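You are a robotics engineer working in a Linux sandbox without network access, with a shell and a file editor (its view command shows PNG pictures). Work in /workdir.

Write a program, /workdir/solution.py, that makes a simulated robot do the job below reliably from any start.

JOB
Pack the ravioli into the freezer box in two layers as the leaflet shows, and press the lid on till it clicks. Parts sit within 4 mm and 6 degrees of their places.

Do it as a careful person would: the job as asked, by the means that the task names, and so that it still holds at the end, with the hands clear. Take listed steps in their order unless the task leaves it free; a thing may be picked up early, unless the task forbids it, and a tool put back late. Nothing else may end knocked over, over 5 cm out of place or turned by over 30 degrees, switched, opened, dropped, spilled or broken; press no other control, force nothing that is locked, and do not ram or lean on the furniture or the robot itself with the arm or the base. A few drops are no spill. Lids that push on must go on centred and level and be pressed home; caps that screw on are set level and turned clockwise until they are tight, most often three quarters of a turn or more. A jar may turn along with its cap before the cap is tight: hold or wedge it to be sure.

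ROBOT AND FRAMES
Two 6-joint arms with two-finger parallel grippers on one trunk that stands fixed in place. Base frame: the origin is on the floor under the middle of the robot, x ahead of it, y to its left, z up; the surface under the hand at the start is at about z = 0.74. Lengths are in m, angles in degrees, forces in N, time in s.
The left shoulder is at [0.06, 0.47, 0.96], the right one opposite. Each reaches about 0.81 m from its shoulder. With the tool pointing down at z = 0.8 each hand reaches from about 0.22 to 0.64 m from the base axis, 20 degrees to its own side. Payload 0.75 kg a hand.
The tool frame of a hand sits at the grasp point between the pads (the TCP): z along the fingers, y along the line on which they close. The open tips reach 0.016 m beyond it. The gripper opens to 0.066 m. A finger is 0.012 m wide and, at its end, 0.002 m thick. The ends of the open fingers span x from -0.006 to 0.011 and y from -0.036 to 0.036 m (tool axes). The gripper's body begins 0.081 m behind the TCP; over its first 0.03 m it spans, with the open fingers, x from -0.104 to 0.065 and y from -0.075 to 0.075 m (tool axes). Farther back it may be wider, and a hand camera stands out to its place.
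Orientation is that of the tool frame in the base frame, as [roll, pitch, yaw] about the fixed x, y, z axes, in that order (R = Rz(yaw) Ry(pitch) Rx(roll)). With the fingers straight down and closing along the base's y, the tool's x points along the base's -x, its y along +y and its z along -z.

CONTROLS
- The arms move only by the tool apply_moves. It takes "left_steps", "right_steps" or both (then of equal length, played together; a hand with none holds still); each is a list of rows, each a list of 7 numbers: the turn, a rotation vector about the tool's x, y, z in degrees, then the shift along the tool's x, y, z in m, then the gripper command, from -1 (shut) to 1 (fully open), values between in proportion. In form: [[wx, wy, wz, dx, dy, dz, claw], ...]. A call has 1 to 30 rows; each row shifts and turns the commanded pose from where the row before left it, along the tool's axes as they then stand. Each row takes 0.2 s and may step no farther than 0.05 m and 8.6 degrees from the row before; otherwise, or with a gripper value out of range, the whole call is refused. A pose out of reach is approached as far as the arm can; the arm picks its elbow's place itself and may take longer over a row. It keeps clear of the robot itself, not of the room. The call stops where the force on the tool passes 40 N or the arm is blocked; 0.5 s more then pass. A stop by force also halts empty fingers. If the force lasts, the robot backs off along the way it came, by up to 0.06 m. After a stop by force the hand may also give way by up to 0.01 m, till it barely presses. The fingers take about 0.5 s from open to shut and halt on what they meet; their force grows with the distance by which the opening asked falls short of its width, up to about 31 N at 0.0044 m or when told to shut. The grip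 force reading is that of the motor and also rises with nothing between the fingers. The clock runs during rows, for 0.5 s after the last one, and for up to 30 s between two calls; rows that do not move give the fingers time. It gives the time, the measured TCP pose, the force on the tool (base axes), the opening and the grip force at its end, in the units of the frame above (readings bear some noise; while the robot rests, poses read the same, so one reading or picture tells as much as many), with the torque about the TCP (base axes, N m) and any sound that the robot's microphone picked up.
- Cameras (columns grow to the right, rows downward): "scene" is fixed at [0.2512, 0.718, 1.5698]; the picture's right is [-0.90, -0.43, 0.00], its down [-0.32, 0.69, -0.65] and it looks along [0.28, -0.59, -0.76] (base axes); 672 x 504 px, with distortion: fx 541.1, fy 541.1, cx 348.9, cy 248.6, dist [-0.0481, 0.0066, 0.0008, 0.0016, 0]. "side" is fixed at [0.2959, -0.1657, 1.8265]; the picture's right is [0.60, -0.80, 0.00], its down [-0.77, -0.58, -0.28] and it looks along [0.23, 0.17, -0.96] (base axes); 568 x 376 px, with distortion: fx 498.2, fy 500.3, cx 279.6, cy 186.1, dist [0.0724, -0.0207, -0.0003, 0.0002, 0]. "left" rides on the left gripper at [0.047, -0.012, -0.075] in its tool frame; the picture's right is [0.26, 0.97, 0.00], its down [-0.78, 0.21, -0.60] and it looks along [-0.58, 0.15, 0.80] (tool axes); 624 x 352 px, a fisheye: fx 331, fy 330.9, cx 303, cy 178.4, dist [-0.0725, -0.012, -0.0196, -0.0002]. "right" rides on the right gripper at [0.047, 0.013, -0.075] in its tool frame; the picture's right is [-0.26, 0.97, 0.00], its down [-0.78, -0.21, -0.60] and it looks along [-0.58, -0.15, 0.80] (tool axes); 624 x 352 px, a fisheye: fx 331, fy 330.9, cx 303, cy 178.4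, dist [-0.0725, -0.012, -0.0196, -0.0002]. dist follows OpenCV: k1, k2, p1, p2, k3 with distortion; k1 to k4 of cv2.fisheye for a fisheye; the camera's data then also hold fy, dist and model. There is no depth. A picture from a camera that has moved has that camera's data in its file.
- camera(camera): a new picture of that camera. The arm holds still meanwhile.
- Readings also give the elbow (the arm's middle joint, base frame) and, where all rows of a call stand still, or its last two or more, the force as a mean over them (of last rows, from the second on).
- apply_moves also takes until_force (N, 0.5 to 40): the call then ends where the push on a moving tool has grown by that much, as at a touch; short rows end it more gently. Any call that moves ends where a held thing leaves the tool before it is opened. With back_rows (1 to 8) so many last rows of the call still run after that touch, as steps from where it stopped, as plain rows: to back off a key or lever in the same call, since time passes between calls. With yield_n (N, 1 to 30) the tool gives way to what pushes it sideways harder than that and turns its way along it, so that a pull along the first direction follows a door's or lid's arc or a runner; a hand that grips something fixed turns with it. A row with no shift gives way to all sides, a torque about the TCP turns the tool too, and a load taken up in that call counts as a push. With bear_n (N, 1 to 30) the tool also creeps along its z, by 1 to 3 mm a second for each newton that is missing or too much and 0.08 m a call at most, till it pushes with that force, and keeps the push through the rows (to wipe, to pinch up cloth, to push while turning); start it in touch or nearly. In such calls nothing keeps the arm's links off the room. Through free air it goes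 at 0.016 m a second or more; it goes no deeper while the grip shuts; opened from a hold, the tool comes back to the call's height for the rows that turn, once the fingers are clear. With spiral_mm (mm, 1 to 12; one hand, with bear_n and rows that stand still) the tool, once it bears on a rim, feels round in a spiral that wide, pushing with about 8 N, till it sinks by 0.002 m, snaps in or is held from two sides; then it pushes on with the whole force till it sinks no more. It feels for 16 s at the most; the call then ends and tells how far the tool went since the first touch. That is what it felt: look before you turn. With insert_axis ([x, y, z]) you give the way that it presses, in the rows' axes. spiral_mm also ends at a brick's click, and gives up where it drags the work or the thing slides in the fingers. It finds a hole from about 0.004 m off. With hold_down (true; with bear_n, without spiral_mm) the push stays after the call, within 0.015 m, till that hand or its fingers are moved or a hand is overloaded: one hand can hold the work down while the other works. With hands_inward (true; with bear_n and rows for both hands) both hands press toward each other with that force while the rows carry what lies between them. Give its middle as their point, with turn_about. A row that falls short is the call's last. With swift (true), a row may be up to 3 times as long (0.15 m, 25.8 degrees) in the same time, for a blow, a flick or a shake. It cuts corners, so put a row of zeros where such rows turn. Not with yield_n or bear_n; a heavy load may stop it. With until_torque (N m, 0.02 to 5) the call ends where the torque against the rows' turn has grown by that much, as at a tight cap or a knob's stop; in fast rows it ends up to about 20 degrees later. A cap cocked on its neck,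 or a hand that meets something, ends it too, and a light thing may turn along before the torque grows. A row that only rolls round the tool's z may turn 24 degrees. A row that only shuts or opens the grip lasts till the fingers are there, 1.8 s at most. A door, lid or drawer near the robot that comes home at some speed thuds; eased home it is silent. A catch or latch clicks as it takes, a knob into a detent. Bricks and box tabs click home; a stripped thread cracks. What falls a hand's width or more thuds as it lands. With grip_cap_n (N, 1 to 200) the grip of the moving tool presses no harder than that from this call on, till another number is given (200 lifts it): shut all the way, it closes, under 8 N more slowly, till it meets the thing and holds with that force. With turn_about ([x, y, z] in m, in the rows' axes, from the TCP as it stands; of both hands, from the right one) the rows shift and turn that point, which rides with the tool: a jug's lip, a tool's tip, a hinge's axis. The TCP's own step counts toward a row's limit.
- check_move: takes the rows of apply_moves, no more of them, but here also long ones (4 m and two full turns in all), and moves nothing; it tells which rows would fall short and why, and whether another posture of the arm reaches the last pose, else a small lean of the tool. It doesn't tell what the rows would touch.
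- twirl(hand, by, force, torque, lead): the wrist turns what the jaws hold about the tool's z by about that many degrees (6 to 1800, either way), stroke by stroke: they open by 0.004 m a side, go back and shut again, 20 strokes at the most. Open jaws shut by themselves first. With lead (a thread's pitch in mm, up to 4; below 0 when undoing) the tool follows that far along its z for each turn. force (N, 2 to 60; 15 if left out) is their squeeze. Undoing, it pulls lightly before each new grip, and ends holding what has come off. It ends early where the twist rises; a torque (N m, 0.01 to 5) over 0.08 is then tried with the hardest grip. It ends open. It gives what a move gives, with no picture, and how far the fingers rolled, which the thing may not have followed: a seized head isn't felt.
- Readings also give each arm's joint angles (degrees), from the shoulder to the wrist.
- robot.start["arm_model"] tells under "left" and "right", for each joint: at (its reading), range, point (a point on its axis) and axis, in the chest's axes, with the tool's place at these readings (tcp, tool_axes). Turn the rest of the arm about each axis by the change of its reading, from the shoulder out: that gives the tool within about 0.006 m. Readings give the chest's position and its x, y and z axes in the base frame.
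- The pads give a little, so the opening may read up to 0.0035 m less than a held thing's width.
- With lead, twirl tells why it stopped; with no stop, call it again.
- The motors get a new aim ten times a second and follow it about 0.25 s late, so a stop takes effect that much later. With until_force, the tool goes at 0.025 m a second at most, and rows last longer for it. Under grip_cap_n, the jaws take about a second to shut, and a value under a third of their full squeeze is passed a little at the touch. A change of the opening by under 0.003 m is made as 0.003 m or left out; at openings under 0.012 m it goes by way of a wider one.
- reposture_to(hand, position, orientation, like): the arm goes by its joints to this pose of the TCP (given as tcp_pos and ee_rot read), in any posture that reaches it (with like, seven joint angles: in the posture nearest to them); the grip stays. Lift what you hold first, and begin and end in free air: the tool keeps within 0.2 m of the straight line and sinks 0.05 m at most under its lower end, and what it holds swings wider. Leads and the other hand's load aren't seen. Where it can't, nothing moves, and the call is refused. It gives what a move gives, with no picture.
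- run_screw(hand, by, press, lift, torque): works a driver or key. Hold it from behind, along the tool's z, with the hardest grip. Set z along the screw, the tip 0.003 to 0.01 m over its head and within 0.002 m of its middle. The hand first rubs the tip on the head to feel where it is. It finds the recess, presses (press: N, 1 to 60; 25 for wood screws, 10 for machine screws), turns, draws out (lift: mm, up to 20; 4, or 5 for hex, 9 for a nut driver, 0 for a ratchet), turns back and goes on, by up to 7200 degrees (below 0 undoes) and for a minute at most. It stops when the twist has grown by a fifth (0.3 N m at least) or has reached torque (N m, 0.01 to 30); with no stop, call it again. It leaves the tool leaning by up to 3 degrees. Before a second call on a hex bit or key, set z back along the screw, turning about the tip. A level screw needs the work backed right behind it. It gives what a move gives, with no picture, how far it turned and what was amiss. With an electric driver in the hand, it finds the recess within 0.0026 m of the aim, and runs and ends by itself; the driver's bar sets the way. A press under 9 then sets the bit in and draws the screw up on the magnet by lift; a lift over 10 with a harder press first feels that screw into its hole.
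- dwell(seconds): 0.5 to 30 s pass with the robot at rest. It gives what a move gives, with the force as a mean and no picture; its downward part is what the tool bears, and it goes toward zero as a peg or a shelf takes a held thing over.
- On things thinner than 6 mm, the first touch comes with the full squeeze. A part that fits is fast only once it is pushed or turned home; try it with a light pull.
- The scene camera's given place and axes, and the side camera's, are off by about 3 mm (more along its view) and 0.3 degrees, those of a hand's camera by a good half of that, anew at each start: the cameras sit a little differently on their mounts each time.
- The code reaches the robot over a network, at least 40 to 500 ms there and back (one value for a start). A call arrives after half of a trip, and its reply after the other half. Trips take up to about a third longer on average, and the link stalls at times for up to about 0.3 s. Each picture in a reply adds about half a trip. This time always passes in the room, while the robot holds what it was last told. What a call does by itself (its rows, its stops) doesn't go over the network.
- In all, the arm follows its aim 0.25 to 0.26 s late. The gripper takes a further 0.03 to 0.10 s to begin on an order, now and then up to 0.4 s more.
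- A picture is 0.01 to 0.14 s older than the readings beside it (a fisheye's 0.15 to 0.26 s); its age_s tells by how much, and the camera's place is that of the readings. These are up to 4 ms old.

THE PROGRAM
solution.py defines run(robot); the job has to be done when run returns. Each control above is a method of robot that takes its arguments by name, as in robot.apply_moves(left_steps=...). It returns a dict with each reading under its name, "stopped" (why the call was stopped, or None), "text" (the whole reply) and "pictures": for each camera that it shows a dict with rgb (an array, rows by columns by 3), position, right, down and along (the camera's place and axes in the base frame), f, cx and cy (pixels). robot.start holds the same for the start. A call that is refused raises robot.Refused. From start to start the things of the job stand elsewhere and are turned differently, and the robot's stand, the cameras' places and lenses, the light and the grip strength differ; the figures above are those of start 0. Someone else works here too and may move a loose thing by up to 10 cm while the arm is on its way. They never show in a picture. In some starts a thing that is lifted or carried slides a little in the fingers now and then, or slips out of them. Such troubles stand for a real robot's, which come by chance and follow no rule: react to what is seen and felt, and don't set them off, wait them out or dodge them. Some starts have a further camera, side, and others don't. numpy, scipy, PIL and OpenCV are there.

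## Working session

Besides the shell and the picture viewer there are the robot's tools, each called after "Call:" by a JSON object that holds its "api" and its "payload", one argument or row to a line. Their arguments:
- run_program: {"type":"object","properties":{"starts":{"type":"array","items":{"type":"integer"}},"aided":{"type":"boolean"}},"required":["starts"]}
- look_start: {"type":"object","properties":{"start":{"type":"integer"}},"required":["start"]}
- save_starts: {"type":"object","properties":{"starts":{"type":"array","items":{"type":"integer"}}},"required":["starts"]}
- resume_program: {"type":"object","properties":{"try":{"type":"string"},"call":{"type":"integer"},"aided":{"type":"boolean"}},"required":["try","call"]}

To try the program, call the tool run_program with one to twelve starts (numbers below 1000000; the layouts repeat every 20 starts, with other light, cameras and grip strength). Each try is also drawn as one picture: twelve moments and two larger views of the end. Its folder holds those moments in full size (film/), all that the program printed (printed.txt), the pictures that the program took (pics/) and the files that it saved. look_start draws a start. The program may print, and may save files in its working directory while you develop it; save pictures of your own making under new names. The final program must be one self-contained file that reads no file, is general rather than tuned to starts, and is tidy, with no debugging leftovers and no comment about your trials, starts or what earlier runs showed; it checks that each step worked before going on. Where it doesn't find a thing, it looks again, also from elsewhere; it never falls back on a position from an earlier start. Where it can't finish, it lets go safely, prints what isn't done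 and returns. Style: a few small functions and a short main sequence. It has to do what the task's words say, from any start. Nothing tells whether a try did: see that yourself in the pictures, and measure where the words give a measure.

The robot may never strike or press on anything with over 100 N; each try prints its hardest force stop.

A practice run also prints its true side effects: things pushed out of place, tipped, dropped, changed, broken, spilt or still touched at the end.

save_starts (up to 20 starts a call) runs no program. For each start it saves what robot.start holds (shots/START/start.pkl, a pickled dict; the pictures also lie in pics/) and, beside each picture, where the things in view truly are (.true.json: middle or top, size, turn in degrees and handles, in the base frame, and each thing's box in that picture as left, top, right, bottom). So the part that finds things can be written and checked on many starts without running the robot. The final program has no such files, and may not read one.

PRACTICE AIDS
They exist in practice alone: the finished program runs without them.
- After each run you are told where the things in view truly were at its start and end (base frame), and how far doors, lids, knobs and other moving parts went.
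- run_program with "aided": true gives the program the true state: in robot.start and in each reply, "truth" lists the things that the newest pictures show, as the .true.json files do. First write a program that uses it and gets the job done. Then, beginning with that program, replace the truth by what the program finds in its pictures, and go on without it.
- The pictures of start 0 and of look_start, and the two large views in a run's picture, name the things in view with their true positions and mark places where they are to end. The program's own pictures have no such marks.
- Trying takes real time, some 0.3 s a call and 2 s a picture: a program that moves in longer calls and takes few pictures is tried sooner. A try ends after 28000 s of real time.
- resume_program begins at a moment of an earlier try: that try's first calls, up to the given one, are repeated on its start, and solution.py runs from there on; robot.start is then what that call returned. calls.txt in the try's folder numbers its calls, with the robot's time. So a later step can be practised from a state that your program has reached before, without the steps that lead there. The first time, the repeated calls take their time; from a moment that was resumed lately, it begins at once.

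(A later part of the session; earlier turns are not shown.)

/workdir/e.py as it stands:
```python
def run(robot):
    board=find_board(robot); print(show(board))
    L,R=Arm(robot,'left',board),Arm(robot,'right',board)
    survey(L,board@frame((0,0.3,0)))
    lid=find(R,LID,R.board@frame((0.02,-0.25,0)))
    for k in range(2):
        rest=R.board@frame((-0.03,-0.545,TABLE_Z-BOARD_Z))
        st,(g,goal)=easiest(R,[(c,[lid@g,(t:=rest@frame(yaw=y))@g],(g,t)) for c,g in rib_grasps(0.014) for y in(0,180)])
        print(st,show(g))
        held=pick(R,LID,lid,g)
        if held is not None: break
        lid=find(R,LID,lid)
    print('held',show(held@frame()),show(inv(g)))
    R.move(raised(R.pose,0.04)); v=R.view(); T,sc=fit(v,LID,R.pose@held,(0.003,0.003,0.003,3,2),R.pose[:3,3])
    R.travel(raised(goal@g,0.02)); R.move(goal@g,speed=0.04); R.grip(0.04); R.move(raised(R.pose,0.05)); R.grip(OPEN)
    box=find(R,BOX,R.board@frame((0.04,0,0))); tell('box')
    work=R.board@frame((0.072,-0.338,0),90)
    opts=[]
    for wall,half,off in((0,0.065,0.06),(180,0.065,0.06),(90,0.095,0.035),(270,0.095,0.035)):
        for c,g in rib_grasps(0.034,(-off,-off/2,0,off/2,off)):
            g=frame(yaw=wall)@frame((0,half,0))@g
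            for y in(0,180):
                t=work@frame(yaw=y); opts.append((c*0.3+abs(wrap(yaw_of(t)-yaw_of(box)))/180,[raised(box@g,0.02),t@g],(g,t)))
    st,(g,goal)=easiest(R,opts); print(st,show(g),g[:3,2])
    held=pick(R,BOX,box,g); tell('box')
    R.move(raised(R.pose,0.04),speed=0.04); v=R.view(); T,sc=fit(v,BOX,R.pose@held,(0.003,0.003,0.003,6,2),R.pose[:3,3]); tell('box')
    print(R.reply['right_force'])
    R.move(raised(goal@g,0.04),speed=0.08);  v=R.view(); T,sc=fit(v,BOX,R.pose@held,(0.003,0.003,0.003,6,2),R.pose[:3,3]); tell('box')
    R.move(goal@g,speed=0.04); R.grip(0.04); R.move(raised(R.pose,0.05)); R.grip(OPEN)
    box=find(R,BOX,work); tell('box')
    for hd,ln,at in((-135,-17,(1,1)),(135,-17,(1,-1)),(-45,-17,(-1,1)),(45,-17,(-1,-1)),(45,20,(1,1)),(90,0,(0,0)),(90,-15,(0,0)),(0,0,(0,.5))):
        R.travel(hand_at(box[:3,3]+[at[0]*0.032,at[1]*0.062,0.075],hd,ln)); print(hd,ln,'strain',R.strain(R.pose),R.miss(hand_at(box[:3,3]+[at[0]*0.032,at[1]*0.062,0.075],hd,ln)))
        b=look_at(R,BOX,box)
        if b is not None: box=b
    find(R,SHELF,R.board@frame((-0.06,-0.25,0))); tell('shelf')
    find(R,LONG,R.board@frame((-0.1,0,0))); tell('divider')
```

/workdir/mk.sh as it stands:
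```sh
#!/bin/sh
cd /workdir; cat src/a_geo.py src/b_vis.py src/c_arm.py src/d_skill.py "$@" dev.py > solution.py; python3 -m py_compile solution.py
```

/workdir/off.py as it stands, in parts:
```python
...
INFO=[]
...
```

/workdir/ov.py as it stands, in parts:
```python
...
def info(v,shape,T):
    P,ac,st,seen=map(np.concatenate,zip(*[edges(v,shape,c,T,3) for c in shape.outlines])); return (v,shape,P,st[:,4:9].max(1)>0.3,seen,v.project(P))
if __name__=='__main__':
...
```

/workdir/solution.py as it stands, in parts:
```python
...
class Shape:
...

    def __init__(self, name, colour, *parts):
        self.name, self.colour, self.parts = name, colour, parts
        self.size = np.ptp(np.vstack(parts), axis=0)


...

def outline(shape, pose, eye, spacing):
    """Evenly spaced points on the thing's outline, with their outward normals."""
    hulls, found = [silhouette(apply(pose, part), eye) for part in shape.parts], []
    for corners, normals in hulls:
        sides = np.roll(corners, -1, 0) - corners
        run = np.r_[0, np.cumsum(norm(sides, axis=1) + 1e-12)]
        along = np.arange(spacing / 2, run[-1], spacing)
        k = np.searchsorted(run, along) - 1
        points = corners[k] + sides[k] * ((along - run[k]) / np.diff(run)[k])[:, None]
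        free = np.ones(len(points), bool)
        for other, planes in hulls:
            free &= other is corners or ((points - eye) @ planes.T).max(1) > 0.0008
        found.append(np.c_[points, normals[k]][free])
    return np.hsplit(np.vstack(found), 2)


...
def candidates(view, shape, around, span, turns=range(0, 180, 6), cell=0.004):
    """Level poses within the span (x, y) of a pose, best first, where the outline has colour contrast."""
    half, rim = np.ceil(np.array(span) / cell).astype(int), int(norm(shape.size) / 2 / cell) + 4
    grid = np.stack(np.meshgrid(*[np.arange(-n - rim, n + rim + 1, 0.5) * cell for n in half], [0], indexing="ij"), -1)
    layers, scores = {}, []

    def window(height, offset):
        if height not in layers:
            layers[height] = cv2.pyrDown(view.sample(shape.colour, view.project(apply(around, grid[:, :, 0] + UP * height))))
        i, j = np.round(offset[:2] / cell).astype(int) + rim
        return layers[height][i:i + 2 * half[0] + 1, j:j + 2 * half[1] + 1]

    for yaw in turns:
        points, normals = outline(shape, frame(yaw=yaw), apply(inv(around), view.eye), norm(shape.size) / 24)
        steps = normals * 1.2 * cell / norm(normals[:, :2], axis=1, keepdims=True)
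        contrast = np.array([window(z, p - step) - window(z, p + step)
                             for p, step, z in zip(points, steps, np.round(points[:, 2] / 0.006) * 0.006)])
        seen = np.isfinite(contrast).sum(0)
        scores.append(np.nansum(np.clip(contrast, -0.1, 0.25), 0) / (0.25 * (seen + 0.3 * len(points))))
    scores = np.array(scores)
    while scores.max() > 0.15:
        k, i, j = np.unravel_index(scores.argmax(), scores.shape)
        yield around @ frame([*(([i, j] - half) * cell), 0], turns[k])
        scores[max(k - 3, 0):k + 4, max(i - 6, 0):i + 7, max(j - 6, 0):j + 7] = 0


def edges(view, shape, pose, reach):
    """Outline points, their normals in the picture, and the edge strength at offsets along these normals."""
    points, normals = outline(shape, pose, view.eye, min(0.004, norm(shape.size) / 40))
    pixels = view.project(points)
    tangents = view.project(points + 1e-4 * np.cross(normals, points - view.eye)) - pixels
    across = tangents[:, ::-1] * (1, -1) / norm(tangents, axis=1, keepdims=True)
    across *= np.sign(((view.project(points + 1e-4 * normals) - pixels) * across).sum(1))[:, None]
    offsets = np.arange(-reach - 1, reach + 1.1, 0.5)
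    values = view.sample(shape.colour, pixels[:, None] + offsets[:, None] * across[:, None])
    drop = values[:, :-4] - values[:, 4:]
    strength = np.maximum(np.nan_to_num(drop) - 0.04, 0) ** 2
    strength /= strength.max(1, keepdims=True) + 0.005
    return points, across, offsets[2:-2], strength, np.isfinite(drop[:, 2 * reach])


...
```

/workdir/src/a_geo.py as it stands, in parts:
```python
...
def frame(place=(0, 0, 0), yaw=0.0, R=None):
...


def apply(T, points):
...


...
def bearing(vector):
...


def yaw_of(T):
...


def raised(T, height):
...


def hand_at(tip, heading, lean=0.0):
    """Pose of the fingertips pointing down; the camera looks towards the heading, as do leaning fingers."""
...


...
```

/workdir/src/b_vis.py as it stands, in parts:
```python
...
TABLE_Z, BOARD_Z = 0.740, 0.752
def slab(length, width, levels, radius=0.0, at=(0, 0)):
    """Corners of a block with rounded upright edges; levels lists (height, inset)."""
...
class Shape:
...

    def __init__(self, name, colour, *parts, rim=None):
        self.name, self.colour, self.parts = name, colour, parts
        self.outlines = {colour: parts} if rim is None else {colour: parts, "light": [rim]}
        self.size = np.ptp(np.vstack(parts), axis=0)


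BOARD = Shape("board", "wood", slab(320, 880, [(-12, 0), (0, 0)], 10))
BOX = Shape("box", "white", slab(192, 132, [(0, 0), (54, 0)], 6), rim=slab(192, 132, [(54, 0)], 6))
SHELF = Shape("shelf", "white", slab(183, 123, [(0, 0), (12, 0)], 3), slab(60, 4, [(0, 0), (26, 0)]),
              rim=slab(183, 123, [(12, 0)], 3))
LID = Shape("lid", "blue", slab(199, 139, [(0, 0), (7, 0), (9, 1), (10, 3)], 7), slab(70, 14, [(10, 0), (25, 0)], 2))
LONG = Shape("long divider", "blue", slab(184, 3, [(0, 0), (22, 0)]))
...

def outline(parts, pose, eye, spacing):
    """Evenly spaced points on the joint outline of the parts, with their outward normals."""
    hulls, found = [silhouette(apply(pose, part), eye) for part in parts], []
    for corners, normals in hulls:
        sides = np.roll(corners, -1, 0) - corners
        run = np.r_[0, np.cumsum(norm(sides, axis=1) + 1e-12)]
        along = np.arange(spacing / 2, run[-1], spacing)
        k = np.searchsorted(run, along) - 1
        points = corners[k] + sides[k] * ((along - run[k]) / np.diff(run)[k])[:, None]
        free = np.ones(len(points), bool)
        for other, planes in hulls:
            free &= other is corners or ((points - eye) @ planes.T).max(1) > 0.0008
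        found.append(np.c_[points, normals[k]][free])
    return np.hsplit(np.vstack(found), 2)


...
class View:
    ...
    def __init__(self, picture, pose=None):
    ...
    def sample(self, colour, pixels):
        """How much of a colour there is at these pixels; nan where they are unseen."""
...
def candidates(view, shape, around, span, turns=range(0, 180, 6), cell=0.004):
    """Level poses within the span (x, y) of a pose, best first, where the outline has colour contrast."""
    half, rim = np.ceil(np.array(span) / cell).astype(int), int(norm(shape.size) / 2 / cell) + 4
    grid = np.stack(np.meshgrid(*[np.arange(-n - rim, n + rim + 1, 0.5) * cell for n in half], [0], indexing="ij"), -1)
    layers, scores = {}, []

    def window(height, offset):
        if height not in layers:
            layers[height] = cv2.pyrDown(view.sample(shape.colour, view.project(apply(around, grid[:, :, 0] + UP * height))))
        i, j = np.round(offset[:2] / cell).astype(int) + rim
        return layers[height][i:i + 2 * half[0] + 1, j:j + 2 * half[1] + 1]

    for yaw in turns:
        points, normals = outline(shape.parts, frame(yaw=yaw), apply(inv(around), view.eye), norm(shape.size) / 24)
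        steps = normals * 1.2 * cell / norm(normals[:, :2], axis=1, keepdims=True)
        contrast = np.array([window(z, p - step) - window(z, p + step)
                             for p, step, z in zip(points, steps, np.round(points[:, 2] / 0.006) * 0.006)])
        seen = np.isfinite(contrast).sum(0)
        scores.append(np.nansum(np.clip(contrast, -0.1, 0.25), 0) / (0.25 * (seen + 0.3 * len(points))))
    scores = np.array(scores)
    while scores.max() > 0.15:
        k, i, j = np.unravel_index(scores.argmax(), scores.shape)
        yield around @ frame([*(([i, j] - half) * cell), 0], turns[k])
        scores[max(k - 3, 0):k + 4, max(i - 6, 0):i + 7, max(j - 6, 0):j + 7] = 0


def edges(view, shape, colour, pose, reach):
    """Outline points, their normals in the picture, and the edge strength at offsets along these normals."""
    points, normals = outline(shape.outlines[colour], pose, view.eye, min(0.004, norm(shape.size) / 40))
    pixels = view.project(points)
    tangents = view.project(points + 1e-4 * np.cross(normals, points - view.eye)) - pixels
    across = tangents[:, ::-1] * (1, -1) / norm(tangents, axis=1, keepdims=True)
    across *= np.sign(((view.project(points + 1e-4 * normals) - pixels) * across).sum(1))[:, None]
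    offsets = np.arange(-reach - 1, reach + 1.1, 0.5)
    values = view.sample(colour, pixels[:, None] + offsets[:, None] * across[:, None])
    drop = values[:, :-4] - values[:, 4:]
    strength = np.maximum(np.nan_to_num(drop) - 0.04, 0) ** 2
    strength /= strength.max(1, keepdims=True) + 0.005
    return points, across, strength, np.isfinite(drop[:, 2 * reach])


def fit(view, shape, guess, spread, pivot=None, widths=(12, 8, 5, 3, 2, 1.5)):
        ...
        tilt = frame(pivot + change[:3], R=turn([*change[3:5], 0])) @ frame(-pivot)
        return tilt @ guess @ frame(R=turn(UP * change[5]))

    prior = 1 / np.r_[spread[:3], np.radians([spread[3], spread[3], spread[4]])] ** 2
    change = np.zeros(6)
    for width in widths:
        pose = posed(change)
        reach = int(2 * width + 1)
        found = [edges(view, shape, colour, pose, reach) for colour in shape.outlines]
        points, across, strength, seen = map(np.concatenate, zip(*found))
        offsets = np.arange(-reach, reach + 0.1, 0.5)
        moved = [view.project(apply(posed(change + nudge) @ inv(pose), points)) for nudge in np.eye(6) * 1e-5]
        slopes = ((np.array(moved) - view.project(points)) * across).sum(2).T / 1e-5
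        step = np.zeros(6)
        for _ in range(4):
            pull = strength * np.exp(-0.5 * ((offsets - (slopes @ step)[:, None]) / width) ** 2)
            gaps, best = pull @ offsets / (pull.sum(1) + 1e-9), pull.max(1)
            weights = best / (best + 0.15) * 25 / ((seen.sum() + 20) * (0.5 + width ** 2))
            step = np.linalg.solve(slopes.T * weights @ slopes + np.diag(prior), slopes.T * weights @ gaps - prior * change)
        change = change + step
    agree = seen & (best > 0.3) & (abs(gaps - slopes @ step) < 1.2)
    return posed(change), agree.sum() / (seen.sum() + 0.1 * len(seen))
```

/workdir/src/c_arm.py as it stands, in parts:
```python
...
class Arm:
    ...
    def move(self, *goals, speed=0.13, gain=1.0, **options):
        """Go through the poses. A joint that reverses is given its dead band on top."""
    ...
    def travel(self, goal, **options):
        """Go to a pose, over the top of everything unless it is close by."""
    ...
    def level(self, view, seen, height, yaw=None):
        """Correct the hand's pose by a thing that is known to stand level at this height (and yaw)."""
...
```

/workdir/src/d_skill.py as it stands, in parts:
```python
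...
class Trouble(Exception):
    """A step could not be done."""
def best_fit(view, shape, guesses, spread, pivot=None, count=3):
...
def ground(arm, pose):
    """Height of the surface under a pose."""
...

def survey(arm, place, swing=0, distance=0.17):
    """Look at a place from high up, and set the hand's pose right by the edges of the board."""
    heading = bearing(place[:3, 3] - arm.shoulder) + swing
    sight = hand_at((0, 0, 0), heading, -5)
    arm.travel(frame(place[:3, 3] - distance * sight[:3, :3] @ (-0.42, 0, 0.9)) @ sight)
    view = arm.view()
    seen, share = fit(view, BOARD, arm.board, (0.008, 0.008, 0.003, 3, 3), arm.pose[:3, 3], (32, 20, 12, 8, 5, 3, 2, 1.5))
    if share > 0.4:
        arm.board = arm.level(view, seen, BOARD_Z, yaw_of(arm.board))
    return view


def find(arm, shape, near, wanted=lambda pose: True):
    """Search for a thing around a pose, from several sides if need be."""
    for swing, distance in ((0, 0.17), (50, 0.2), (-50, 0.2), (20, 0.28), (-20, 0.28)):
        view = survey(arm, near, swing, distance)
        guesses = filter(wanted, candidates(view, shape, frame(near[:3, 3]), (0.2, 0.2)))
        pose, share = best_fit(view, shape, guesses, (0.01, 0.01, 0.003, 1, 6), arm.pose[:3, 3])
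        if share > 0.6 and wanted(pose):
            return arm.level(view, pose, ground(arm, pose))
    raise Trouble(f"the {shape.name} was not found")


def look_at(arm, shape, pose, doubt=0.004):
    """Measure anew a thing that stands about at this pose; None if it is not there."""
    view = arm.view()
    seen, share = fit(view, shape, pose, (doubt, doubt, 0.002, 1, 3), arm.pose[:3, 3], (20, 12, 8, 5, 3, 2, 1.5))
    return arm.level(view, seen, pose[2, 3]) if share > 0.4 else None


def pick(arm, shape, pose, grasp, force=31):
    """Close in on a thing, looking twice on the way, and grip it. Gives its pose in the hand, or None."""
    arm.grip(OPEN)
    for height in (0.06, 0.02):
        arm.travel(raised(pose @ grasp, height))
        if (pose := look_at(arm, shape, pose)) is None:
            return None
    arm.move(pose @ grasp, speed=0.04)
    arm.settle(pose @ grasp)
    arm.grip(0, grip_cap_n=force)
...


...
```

View /workdir/v/a.png

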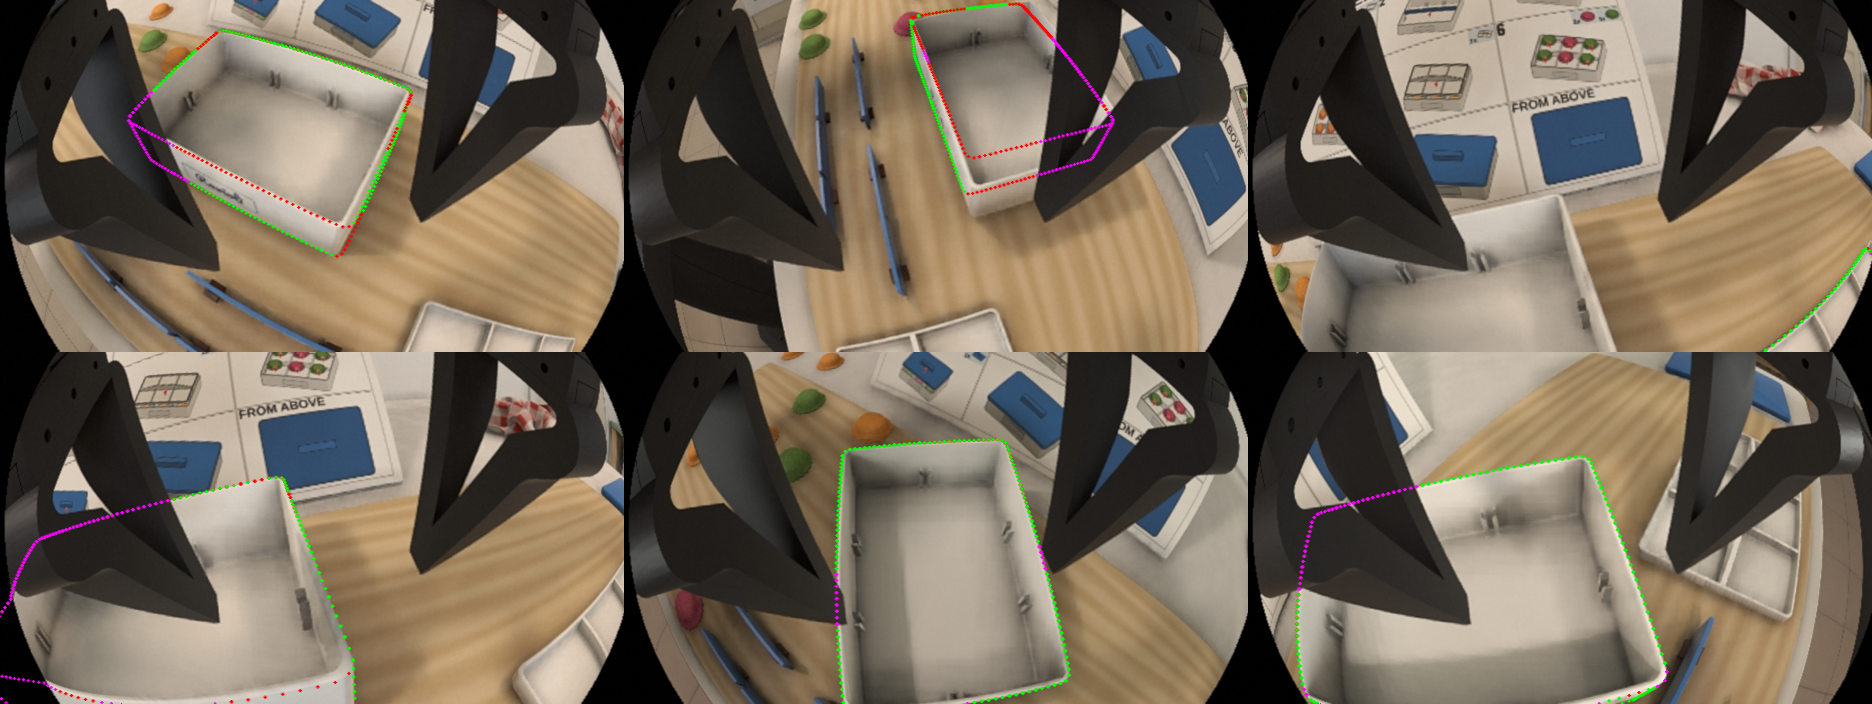

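```bash
cd /workdir; python3 - <<'E'
s=open('src/b_vis.py').read()
s=s.replace('''    def __init__(self, name, colour, *parts, rim=None):
        self.name, self.colour, self.parts = name, colour, parts
        self.outlines = {colour: parts} if rim is None else {colour: parts, "light": [rim]}
''','''    def __init__(self, name, colour, *parts):
        self.name, self.colour, self.parts = name, colour, parts
''')
s=s.replace(''', rim=slab(192, 132, [(54, 0)], 6))''',''')''')
s=s.replace(''',
              rim=slab(183, 123, [(12, 0)], 3))''',''')''')
s=s.replace("def outline(parts, pose","def outline(shape, pose").replace("the joint outline of the parts","a thing's outline").replace("for part in parts], []","for part in shape.parts], []").replace("outline(shape.parts, frame","outline(shape, frame")
s=s.replace('''def edges(view, shape, colour, pose, reach):''','''def edges(view, shape, pose, reach):''')
s=s.replace("outline(shape.outlines[colour], pose","outline(shape, pose")
a=s.index("    values = view.sample(colour");b=s.index("    strength = np.maximum")
s=s[:a]+'''    lines = pixels[:, None] + offsets[:, None] * across[:, None]
    drop, darker = [(v := view.sample(cue, lines))[:, :-4] - v[:, 4:] for cue in (shape.colour, "light")]
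    if shape.colour == "white":  # a white rim also shows by being lighter than what lies behind it
        drop = np.where(apply(inv(pose), points)[:, 2:] > 0.011, np.maximum(drop, darker), drop)
'''+s[b:]
s=s.replace('''        found = [edges(view, shape, colour, pose, reach) for colour in shape.outlines]
        points, across, strength, seen = map(np.concatenate, zip(*found))
''','''        points, across, strength, seen = edges(view, shape, pose, reach)
''')
s=s.replace("(seen.sum() + 0.1 * len(seen))","(0.75 * seen.sum() + 0.25 * len(seen))")
open('src/b_vis.py','w').write(s)
s=open('ov.py').read()
s=s.replace("map(np.concatenate,zip(*[edges(v,shape,c,T,3) for c in shape.outlines]))","edges(v,shape,T,3)")
open('ov.py','w').write(s)
s=open('src/d_skill.py').read()
a=s.index("def survey");b=s.index("def pick")
s=s[:a]+'''def survey(arm, place, swing=0, distance=0.17):
    """Look at a place from high up."""
    sight = hand_at((0, 0, 0), bearing(place[:3, 3] - arm.shoulder) + swing, -5)
    arm.travel(frame(place[:3, 3] - distance * sight[:3, :3] @ (-0.42, 0, 0.9)) @ sight)
    return arm.view()


def find(arm, shape, near, wanted=lambda pose: True):
    """Search for a thing around a pose, from several sides if need be."""
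    for swing, distance in ((0, 0.17), (50, 0.2), (-50, 0.2), (20, 0.28), (-20, 0.28)):
        view = survey(arm, near, swing, distance)
        guesses = filter(wanted, candidates(view, shape, frame(near[:3, 3]), (0.2, 0.2)))
        pose, share = best_fit(view, shape, guesses, (0.01, 0.01, 0.003, 1.5, 6), arm.pose[:3, 3])
        if share > 0.6 and wanted(pose):
            return arm.level(view, pose, ground(arm, pose)), view
    raise Trouble(f"the {shape.name} was not found")


def take_bearings(arm, view):
    """Set the yaw of a levelled hand right by the edges of the board."""
    guesses = candidates(view, BOARD, arm.board, (0.03, 0.03), range(-8, 9, 2))
    seen, share = best_fit(view, BOARD, guesses, (0.01, 0.01, 0.001, 0.3, 2), arm.pose[:3, 3])
    if share > 0.3:
        arm.board = arm.level(view, seen, BOARD_Z, yaw_of(arm.board))


def look_at(arm, shape, pose, doubt=0.004):
    """Measure anew a thing that stands about at this pose; None if it is not there."""
    view = arm.view()
    guesses = [pose, *islice(candidates(view, shape, pose, (0.02, 0.02), range(-9, 10, 3)), 1)]
    seen, share = best_fit(view, shape, guesses, (doubt, doubt, 0.002, 1, 3), arm.pose[:3, 3])
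    return arm.level(view, seen, pose[2, 3]) if share > 0.45 else None


'''+s[b:]
open('src/d_skill.py','w').write(s)
s=open('e.py').read()
s=s.replace("lid=find(R,LID,R.board@frame((0.02,-0.25,0)))","_,v=find(R,LID,R.board@frame((0.02,-0.25,0))); take_bearings(R,v); lid=look_at(R,LID,_)")
s=s.replace("lid=find(R,LID,lid)","lid=find(R,LID,lid)[0]").replace("box=find(R,BOX,work)","box=find(R,BOX,work)[0]")
a=s.index("    box=find(R,BOX,R.board");b=s.index("    R.move(raised(R.pose,0.04),speed=0.04)")
blk=s[a:b].replace("box=find(R,BOX,R.board@frame((0.04,0,0)))","box=find(R,BOX,box)[0]")
s=s[:a]+"    box=R.board@frame((0.04,0,0))\n    for k in range(3):\n"+''.join('    '+l+'\n' for l in blk.splitlines())+"        if held is not None: break\n"+s[b:]
open('e.py','w').write(s)
E
./mk.sh e.py; python3 t14.py
```

```text
007_start0 20 [0.92, 0.61, 0.46] 0.27
   [577.3  -8.3 748.7] tilt [-0.8  0.7] yaw 89.8 true [575.   0. 752.] tilt [0. 0.] yaw -90.0
007_start0 22 [0.45, 0.55, 0.52] 0.21
   [590.   28.8 754.4] tilt [-0.  -1.5] yaw 92.1 true [575.   0. 752.] tilt [0. 0.] yaw -90.0
007_start0 25 [0.43, 0.4, 0.57] 0.2
   [551.1 -39.9 749.1] tilt [-1.  -0.2] yaw 0.4 true [575.   0. 752.] tilt [0. 0.] yaw -90.0
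007_start0 27 [0.53, 0.48, 0.56] 0.21
   [574.7  -7.8 754.2] tilt [ 0.4 -0.7] yaw 90.1 true [575.   0. 752.] tilt [0. 0.] yaw -90.0
007_start6 20 [0.94, 0.55, 0.35] 0.2
   [457.9 -11.1 751. ] tilt [0.4 0.7] yaw 43.4 true [462. -11. 752.] tilt [0. 0.] yaw -135.0
007_start6 23 [0.78, 0.62, 0.47] 0.18
   [460.9 -60.  751.5] tilt [ 0. -0.] yaw 42.8 true [461. -58. 752.] tilt [0. 0.] yaw -136.0
```

Call:
{"api": "run_program", "payload": {
  "starts": [0,6],
  "aided": true
}}

```text
start 0: the program ran to its end; ended at 127 s after 68 calls; force stops 0; side effects: none; picture: runs/008_start0/film.png
truly, at the start (base frame, m): freezer box middle [0.575, 0.0, 0.779], turned -90.0 degrees; long divider middle [0.4, 0.0, 0.763], turned -90.0 degrees; short divider middle [0.445, 0.078, 0.763], turned -90.0 degrees; short divider middle [0.445, -0.078, 0.763], turned -90.0 degrees; box shelf middle [0.447, -0.26, 0.765], turned -88.0 degrees; orange raviolo middle [0.489, 0.452, 0.757], turned -160.0 degrees; orange raviolo middle [0.544, 0.244, 0.761], turned 120.0 degrees; orange raviolo middle [0.735, 0.334, 0.749], turned -34.0 degrees; orange raviolo middle [0.629, 0.168, 0.761], turned -177.0 degrees; orange raviolo middle [0.524, 0.355, 0.761], turned -66.0 degrees; orange raviolo middle [0.605, 0.321, 0.761], turned 90.0 degrees; green raviolo middle [0.382, 0.254, 0.761], turned 86.0 degrees; pink raviolo middle [0.516, 0.16, 0.761], turned -31.0 degrees; green raviolo middle [0.65, 0.248, 0.761], turned -51.0 degrees; green raviolo middle [0.388, 0.178, 0.761], turned -20.0 degrees; pink raviolo middle [0.378, 0.366, 0.761], turned 53.0 degrees
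truly, at the end (base frame, m): freezer box middle [0.588, -0.338, 0.779], turned -90.0 degrees; long divider middle [0.4, 0.0, 0.763], turned -90.0 degrees; short divider middle [0.445, 0.078, 0.763], turned -90.0 degrees; short divider middle [0.445, -0.078, 0.763], turned -90.0 degrees; box shelf middle [0.447, -0.26, 0.765], turned -88.0 degrees; orange raviolo middle [0.489, 0.452, 0.757], turned -160.0 degrees; orange raviolo middle [0.544, 0.244, 0.761], turned 120.0 degrees; orange raviolo middle [0.735, 0.334, 0.749], turned -34.0 degrees; orange raviolo middle [0.629, 0.168, 0.761], turned -177.0 degrees; orange raviolo middle [0.524, 0.355, 0.761], turned -66.0 degrees; orange raviolo middle [0.605, 0.321, 0.761], turned 90.0 degrees; green raviolo middle [0.382, 0.254, 0.761], turned 86.0 degrees; pink raviolo middle [0.516, 0.16, 0.761], turned -31.0 degrees; green raviolo middle [0.65, 0.248, 0.761], turned -51.0 degrees; green raviolo middle [0.388, 0.178, 0.761], turned -20.0 degrees; pink raviolo middle [0.378, 0.366, 0.761], turned 54.0 degrees
5 -17 strain 0 0.0017534658880116508
   fit#51 box [ 587.7 -341.8  750. ] t[-0.3 -0.3] y90.2 sc 0.48 d[-0.7 -0.6 -2. ]
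   fit#51 box [ 587.5 -342.   749.9] t[-0.3 -0.5] y90.5 sc 0.50 d[ 3.1 -0.8 -2.1]
     level right skew [-0.7 -1.8  0.1] dz 4.1 -> [ 586.7 -341.5  752. ] t[0. 0.] y90.5
-45 -17 strain 0.47162993854031426 0.002346085456971182
   fit#54 box [ 588.2 -339.1  753.2] t[-0.3 -0.2] y91.4 sc 0.40 d[1.5 2.4 1.2]
45 -17 strain 0.37481204380384575 0.001726203577839817
   fit#56 box [ 587.3 -338.8  754.1] t[ 1.  -0.1] y90.6 sc 0.44 d[0.7 2.6 2.1]
   fit#56 box [ 586.6 -328.2  750.1] t[-0.7  0.3] y90.6 sc 0.30 d[-8.   5.2 -1.9]
45 20 strain 0 0.0018184690655586864
   fit#58 box [ 588.8 -341.4  752.5] t[-0.1 -0.2] y90.5 sc 0.33 d[2.1 0.  0.5]
   fit#58 box [ 589.6 -340.9  751.7] t[0.1 0. ] y90.6 sc 0.33 d[-1.1  0.6 -0.3]
90 0 strain 0.14792941837351736 0.0011360436393506033
   fit#60 box [ 587.7 -338.   751.8] t[0.5 0.1] y90.3 sc 0.47 d[ 1.   3.5 -0.2]
   fit#60 box [ 587.8 -337.2  751.6] t[0.1 0. ] y90.1 sc 0.46 d[ 1.2  0.2 -0.4]
     level right skew [-1.2 -2.   0.1] dz 4.3 -> [ 587.9 -338.8  752. ] t[0. 0.] y90.3
90 -15 strain 0.5370030353171126 0.0008406103902879457
   fit#62 box [ 587.4 -341.7  753.5] t[-0.5  0.2] y90.0 sc 0.50 d[-0.5 -2.9  1.5]
   fit#62 box [ 587.3 -342.   753.6] t[-0.3  0.2] y90.0 sc 0.53 d[-0.6  0.8  1.6]
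     level right skew [-0.9 -2.2  0.1] dz 2.7 -> [ 587.7 -341.5  752. ] t[0. 0.] y90.0
0 0 strain 0.4394791941083057 0.0019377592621238181
   fit#64 box [ 587.5 -341.2  751.1] t[0.  0.2] y91.1 sc 0.41 d[-0.2  0.4 -0.9]
   fit#66 shelf [ 442.7 -264.5  753.8] t[ 0.  -0.1] y92.5 sc 0.93 d[-1.  -1.1  1.8]
   fit#66 shelf [ 441.3 -233.3  753.4] t[ 0.  -0.2] y92.6 sc 0.55 d[-2.4 -2.   1.4]
   fit#66 shelf [ 611.  -297.9  754.9] t[ 0.1 -0.7] y1.1 sc 0.67 d[3.4 1.4 2.9]
     level right skew [-0.9 -2.1  0.1] dz 1.0 -> [ 442.3 -264.5  752. ] t[0. 0.] y92.5
   TRUE box shelf [0.447, -0.26, 0.765] -88.0 tilt 0
   fit#68 long divider [446.6 -53.8 752.9] t[ 0. -1.] y91.5 sc 0.76 d[-1.9 -0.6  0.9]
   fit#68 long divider [444.7  10.  753.6] t[ 0.3 -1.1] y91.7 sc 0.74 d[ 0.2 -0.8  1.6]
   fit#68 long divider [444.9  36.8 750.9] t[-0.7 -0.8] y91.3 sc 0.78 d[ 0.4 -6.1 -1.1]
     level right skew [-0.3 -1.3  0.1] dz 1.8 -> [442.5  38.8 752. ] t[0. 0.] y91.3
   TRUE long divider [0.4, 0.0, 0.763] -90.0 tilt 0
   TRUE short divider [0.445, 0.078, 0.763] -90.0 tilt 0
   TRUE short divider [0.445, -0.078, 0.763] -90.0 tilt 0
END calls 68 clock 126.5

start 6: the program ran to its end; ended at 133 s after 69 calls; force stops 0; side effects: none; picture: runs/008_start6/film.png
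truly, at the start (base frame, m): freezer box middle [0.462, -0.011, 0.779], turned -135.0 degrees; long divider middle [0.288, 0.01, 0.763], turned -90.0 degrees; short divider middle [0.334, 0.088, 0.763], turned -90.0 degrees; short divider middle [0.333, -0.068, 0.763], turned -90.0 degrees; box shelf middle [0.334, -0.25, 0.765], turned -88.0 degrees; orange raviolo middle [0.387, 0.333, 0.761], turned 0.0 degrees; orange raviolo middle [0.462, 0.252, 0.761], turned 101.0 degrees; orange raviolo middle [0.623, 0.442, 0.749], turned 101.0 degrees; orange raviolo middle [0.552, 0.15, 0.761], turned -77.0 degrees; orange raviolo middle [0.428, 0.409, 0.761], turned -54.0 degrees; orange raviolo middle [0.633, 0.336, 0.749], turned 65.0 degrees; green raviolo middle [0.303, 0.411, 0.761], turned 163.0 degrees; pink raviolo middle [0.278, 0.146, 0.761], turned 107.0 degrees; green raviolo middle [0.54, 0.256, 0.761], turned -51.0 degrees; green raviolo middle [0.463, 0.18, 0.761], turned -18.0 degrees; pink raviolo middle [0.316, 0.222, 0.761], turned -83.0 degrees
truly, at the end (base frame, m): freezer box middle [0.5, -0.286, 0.779], turned -89.0 degrees; long divider middle [0.288, 0.01, 0.763], turned -90.0 degrees; short divider middle [0.334, 0.088, 0.763], turned -90.0 degrees; short divider middle [0.333, -0.068, 0.763], turned -90.0 degrees; box shelf middle [0.334, -0.25, 0.765], turned -88.0 degrees; orange raviolo middle [0.387, 0.333, 0.761], turned 0.0 degrees; orange raviolo middle [0.462, 0.252, 0.761], turned 101.0 degrees; orange raviolo middle [0.623, 0.442, 0.749], turned 101.0 degrees; orange raviolo middle [0.552, 0.15, 0.761], turned -77.0 degrees; orange raviolo middle [0.428, 0.409, 0.761], turned -54.0 degrees; orange raviolo middle [0.633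, 0.336, 0.749], turned 65.0 degrees; green raviolo middle [0.303, 0.411, 0.761], turned 163.0 degrees; pink raviolo middle [0.278, 0.146, 0.761], turned 107.0 degrees; green raviolo middle [0.54, 0.256, 0.761], turned -51.0 degrees; green raviolo middle [0.463, 0.18, 0.761], turned -18.0 degrees; pink raviolo middle [0.316, 0.222, 0.761], turned -83.0 degrees
 754.4] t[-0.7 -0.4] y88.6 sc 0.44 d[-0.4  1.3  2.4]
   fit#55 box [ 496.9 -286.8  754.4] t[-0.8 -0.4] y88.6 sc 0.44 d[-0.4 -2.7  2.4]
45 -17 strain 0 0.003101213522314786
   fit#57 box [ 497.  -285.1  750.8] t[0.2 0.5] y90.3 sc 0.59 d[-0.3  2.9 -1.2]
   fit#57 box [ 497.  -285.1  750.9] t[0.1 0.6] y90.3 sc 0.58 d[-0.4 -1.  -1.1]
     level right skew [-2.9 -0.2  2.3] dz 4.0 -> [ 497.8 -285.5  752. ] t[0. 0.] y90.3
45 20 strain 0 0.0016372869287194008
   fit#59 box [ 501.6 -284.3  753.5] t[-0.2 -0.1] y89.3 sc 0.48 d[3.7 1.2 1.5]
   fit#59 box [ 502.5 -283.7  752.7] t[-0.   0.1] y89.5 sc 0.47 d[0.7 1.8 0.7]
     level right skew [-2.7 -0.1  2.3] dz 2.7 -> [ 501.4 -284.   752. ] t[0. 0.] y89.3
90 0 strain 0 0.0009953694727837747
   fit#61 box [ 497.2 -284.1  752.1] t[0.1 0.1] y89.5 sc 0.60 d[-4.2 -0.1  0.1]
   fit#61 box [ 497.3 -283.9  752.1] t[-0.1 -0. ] y89.4 sc 0.60 d[-0.2 -0.   0.1]
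     level right skew [-2.7 -0.1  2.3] dz 2.6 -> [ 497.2 -283.8  752. ] t[0. 0.] y89.4
90 -15 strain 0 0.0013325178614720006
   fit#63 box [ 494.6 -285.6  750.5] t[-0.1  0.2] y89.9 sc 0.70 d[-2.6 -1.7 -1.5]
   fit#63 box [ 494.5 -285.9  750.7] t[0.2 0.3] y90.1 sc 0.69 d[-2.6  1.9 -1.3]
     level right skew [-2.6 -0.2  2.3] dz 4.0 -> [ 494.9 -285.4  752. ] t[0. 0.] y89.9
0 0 strain 0 0.00213549743185519
   fit#65 box [ 497.8 -285.1  754.4] t[-0.1  0.6] y89.8 sc 0.55 d[2.9 0.3 2.4]
   fit#65 box [ 498.  -285.1  754.2] t[-0.3  0.7] y89.5 sc 0.56 d[-0.9 -3.7  2.2]
     level right skew [-2.2 -0.9  2.3] dz 2.0 -> [ 499.  -284.5  752. ] t[0. 0.] y89.5
   fit#67 shelf [ 328.5 -248.1  753.1] t[ 0.3 -0.1] y90.5 sc 0.92 d[ 0.1 -0.7  1.1]
   fit#67 shelf [ 328.3 -247.6  753.4] t[-0.7 -0.3] y90.1 sc 0.91 d[ -0.1 -28.2   1.4]
   fit#67 shelf [ 298.4 -277.9  753.8] t[ 0.1 -0. ] y0.4 sc 0.71 d[-2.1  1.6  1.8]
     level right skew [-2.5 -0.8  2.3] dz 1.1 -> [ 328.2 -249.   752. ] t[0. 0.] y90.4
   TRUE box shelf [0.334, -0.25, 0.765] -88.0 tilt 0
   fit#69 long divider [ 325.5 -101.4  751.9] t[ 0.2 -0.9] y89.4 sc 0.83 d[-0.9  3.7 -0.1]
   fit#69 long divider [326.4 -29.8 751.7] t[ 0.1 -0.8] y89.3 sc 0.73 d[-0.   3.3 -0.3]
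   fit#69 long divider [326.5 -20.4 751.9] t[-0.9 -0.9] y89.0 sc 0.70 d[  0.1 -15.2  -0.1]
     level right skew [-2.7  0.1  2.3] dz 1.5 -> [ 322.7 -102.1  752. ] t[0. 0.] y89.4
   TRUE long divider [0.288, 0.01, 0.763] -90.0 tilt 0
   TRUE short divider [0.334, 0.088, 0.763] -90.0 tilt 0
   TRUE short divider [0.333, -0.068, 0.763] -90.0 tilt 0
END calls 69 clock 132.4
```

```bash
cd /workdir; for s in 0 6; do grep -v "level\|lid" runs/008_start$s/printed.txt | sed -n '5,48p' | grep -v "shelf" | cut -c1-125 | head -36; done; python3 ov.py 008_start0 49-68
```

```text
   fit#4 board [524.9  -5.7 751.7] t[-0.   0.1] y-0.3 sc 0.34 d[-4.8 -1.2 -0.3]
   fit#4 board [521.9  -6.1 751.7] t[-0.  -0.1] y0.9 sc 0.33 d[36.2  2.3 -0.3]
   fit#4 board [522.2  -6.2 751.4] t[-0.1 -0. ] y1.3 sc 0.33 d[ 8.5  2.2 -0.6]
0.8772273843106061 [ 0.  0. 14.] t[0. 5.] y-0.0
   grip#6 right 0.066 {} -> w 0.0661 F 0.0 at [ 485.3 -277.2  909.1] t[ 3.2 -2. ] y-155.9
   grip#18 right 0 {'grip_cap_n': 31} -> w 0.0133 F 30.8 at [ 605.4 -263.6  767.6] t[-5.4 -0. ] y90.5
held [-3.6  0.4 15.3] t[-0.   5.4] y0.5 [-1.2 -0.  13.9] t[0. 5.] y-0.0
   grip#23 right 0.04 {} -> w 0.0403 F 0.0 at [ 497.  -550.3  755.3] t[-0.1 -4.5] y179.9
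   grip#25 right 0.066 {} -> w 0.0661 F 0.0 at [ 495.2 -550.7  805. ] t[ 0.2 -4.7] y-179.8
   fit#27 box [577.4 -10.1 749.4] t[-1.5  0.2] y91.7 sc 0.92 d[ 0.9  3.5 -2.6]
   fit#27 box [ 433.6 -214.3  754.3] t[-0.9 -0. ] y93.7 sc 0.36 d[-2.9 -8.7  2.3]
   fit#27 box [576.4 -13.8 750.9] t[0.  0.8] y92.8 sc 0.65 d[-0.1 31.8 -1.1]
   TRUE freezer box [0.575, 0.0, 0.779] -90.0 tilt 0
0.29475964711305114 [-95.   17.5  34. ] t[24.2 -0. ] y90.0 [-7.76337152e-17 -4.22618262e-01 -9.06307787e-01]
   grip#28 right 0.066 {} -> w 0.0661 F 0.1 at [470.2 -92.  887.2] t[ 2.8 -3. ] y-137.5
   fit#30 box [577.4 -13.3 746. ] t[-2.1  0.3] y90.0 sc 0.52 d[-0.4 -7.1 -6. ]
   fit#30 box [576.7 -13.3 746.3] t[-2.2 -0. ] y89.7 sc 0.52 d[ 2.7  1.  -5.7]
   fit#32 box [579.9  -8.8 753.6] t[ 0.3 -0.4] y89.6 sc 0.48 d[2.  0.3 1.6]
   fit#32 box [586.3  -9.4 751.2] t[0.  0.1] y89.7 sc 0.48 d[-3.6 -4.3 -0.8]
   grip#35 right 0 {'grip_cap_n': 31} -> w 0.0023 F 31.4 at [ 568.4 -105.1  785.3] t[ 0.3 24.2] y179.9
   TRUE freezer box [0.575, 0.0, 0.779] -90.0 tilt 0
   fit#37 box [580.6 -13.4 780.2] t[-1.3 -1.9] y90.1 sc 0.34 d[-2.  -3.  -2.2]
   TRUE freezer box [0.572, -0.003, 0.808] -90.0 tilt 2
[0.6, 0.9, -4.6]
   fit#39 box [ 590.8 -341.7  795.7] t[1.7 2. ] y88.8 sc 0.35 d[-2.3 -1.6  0. ]
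   TRUE freezer box [0.585, -0.338, 0.817] -90.0 tilt 2
   grip#41 right 0.04 {} -> w 0.0403 F 0.2 at [ 578.6 -439.1  787. ] t[ 0.4 24.7] y179.4
   grip#43 right 0.066 {} -> w 0.0661 F 0.0 at [ 581.1 -436.6  839.7] t[-0.2 24.9] y179.4
   fit#45 box [ 413.4 -267.5  749. ] t[-0.1 -1.5] y2.7 sc 0.56 d[ 2.  -7.7 -3. ]
   fit#45 box [ 589.1 -332.9  757.9] t[ 1.4 -0.7] y90.9 sc 0.73 d[ 1.7 -5.1  5.9]
   fit#45 box [ 443.  -294.   750.2] t[-0.8 -0.1] y92.1 sc 0.53 d[ -0.4 -10.3  -1.8]
   TRUE freezer box [0.588, -0.338, 0.779] -90.0 tilt 0
-135 -17 strain 0.6720841120596925 0.0026248325479051385
   fit#48 box [ 588.8 -340.3  750. ] t[ 0.4 -0.4] y90.8 sc 0.60 d[ 1.9 -3.2 -2. ]
   fit#48 box [ 588.9 -340.4  749.9] t[ 0.5 -0.3] y91.0 sc 0.60 d[-2.1  0.7 -2.1]
135 -17 strain 0 0.0017534658880116508
   fit#4 board [426.   17.5 754. ] t[ 0.2 -0.1] y-2.7 sc 0.41 d[2.2 0.6 2. ]
   fit#4 board [429.1  19.5 754.4] t[ 0.3 -0.1] y-4.8 sc 0.40 d[-6.7 -5.4  2.4]
   fit#4 board [425.8  16.7 754. ] t[ 0.3 -0.1] y-2.5 sc 0.41 d[ 2.2 27.7  2. ]
0 [ 0.  0. 14.] t[-0.  0.] y180.0
   grip#6 right 0.066 {} -> w 0.066 F 0.0 at [ 384.3 -271.6  909.2] t[ 4.  -2.9] y-146.4
   grip#14 right 0 {'grip_cap_n': 31} -> w 0.0132 F 33.4 at [ 489.8 -249.   765.6] t[-0.1 -0. ] y-92.7
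held [ 0.2 -0.2 13.6] t[-0.  -0.1] y179.5 [-0.  0. 14.] t[-0.  0.] y180.0
   grip#19 right 0.04 {} -> w 0.0401 F 0.1 at [ 383.  -527.1  755. ] t[-0.   0.4] y179.4
   grip#21 right 0.066 {} -> w 0.066 F 0.1 at [ 384.3 -526.6  808.2] t[0.2 0.4] y179.6
   fit#23 box [457.5  -9.  751.4] t[0.6 0.6] y45.6 sc 0.94 d[ 3.   1.2 -0.6]
   fit#23 box [633.  214.6 754. ] t[ 0.2 -0.2] y90.4 sc 0.32 d[-1.4 -3.1  2. ]
   fit#23 box [426.9 -40.8 751. ] t[ 0.3 -0. ] y45.6 sc 0.54 d[ 8.5  5.5 -1. ]
   TRUE freezer box [0.462, -0.011, 0.779] -135.0 tilt 0
0 [-95.   0.  34.] t[-0.  0.] y90.0 [ 0.  0. -1.]
   grip#24 right 0.066 {} -> w 0.066 F 0.0 at [408.  -40.5 894.9] t[ 5.6 -2.3] y-129.0
   fit#26 box [460.9 -11.5 752.4] t[-0.1 -0.2] y44.4 sc 0.60 d[ 1.8 -0.9  0.4]
   fit#26 box [461.3 -11.9 752.1] t[0.2 0. ] y44.2 sc 0.60 d[-0.6  1.5  0.1]
   fit#28 box [463.4 -11.8 752.5] t[ 0.1 -0.2] y44.1 sc 0.62 d[2.  0.4 0.5]
   fit#28 box [464.1 -13.  751.6] t[0.2 0.1] y44.0 sc 0.62 d[-0.   2.1 -0.4]
   grip#36 right 0 {'grip_cap_n': 31} -> w 0.0024 F 33.2 at [396.4 -77.  788. ] t[-0.   0.3] y134.4
   TRUE freezer box [0.462, -0.011, 0.779] -135.0 tilt 0
   fit#38 box [461.9 -13.3 785. ] t[-0.7  1.1] y44.3 sc 0.44 d[ 0.1  0.2 -1.1]
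   TRUE freezer box [0.462, -0.011, 0.813] -135.0 tilt 1
[1.3, 1.7, -4.6]
   fit#40 box [ 480.8 -317.6  788.8] t[0.5 1.2] y88.9 sc 0.40 d[-0.6  0.6 -1.3]
   TRUE freezer box [0.477, -0.318, 0.817] -90.0 tilt 2
   grip#42 right 0.04 {} -> w 0.0403 F 0.2 at [ 483.1 -415.9  786. ] t[-0.1  0.5] y179.5
   grip#44 right 0.066 {} -> w 0.066 F 0.0 at [ 486.  -415.2  838.6] t[-0.2  0.4] y179.5
   fit#46 box [ 301.5 -261.7  748.8] t[-0.5 -1.1] y0.8 sc 0.62 d[ 1.8 -9.2 -3.2]
   fit#46 box [ 330.7 -290.9  750.5] t[-0.7 -0.1] y90.4 sc 0.54 d[ -1.  -10.4  -1.5]
   fit#46 box [ 479.4 -318.3  751.6] t[ 0.2 -0.3] y90.3 sc 0.85 d[ 3.6 -1.8 -0.4]
   TRUE freezer box [0.478, -0.321, 0.779] -89.0 tilt 0
-135 -17 strain 0.8485499625695867 0.004616897761291399
   fit#49 box [ 471.2 -317.   754.7] t[-0.3  0.8] y92.3 sc 0.13 d[-7.1  1.9  2.7]
   fit#49 box [ 500.5 -312.9  751.7] t[-0.3 -0.2] y90.4 sc 0.54 d[ 2.2 -2.2 -0.3]
135 -17 strain 0 0.0012986627845949798
```

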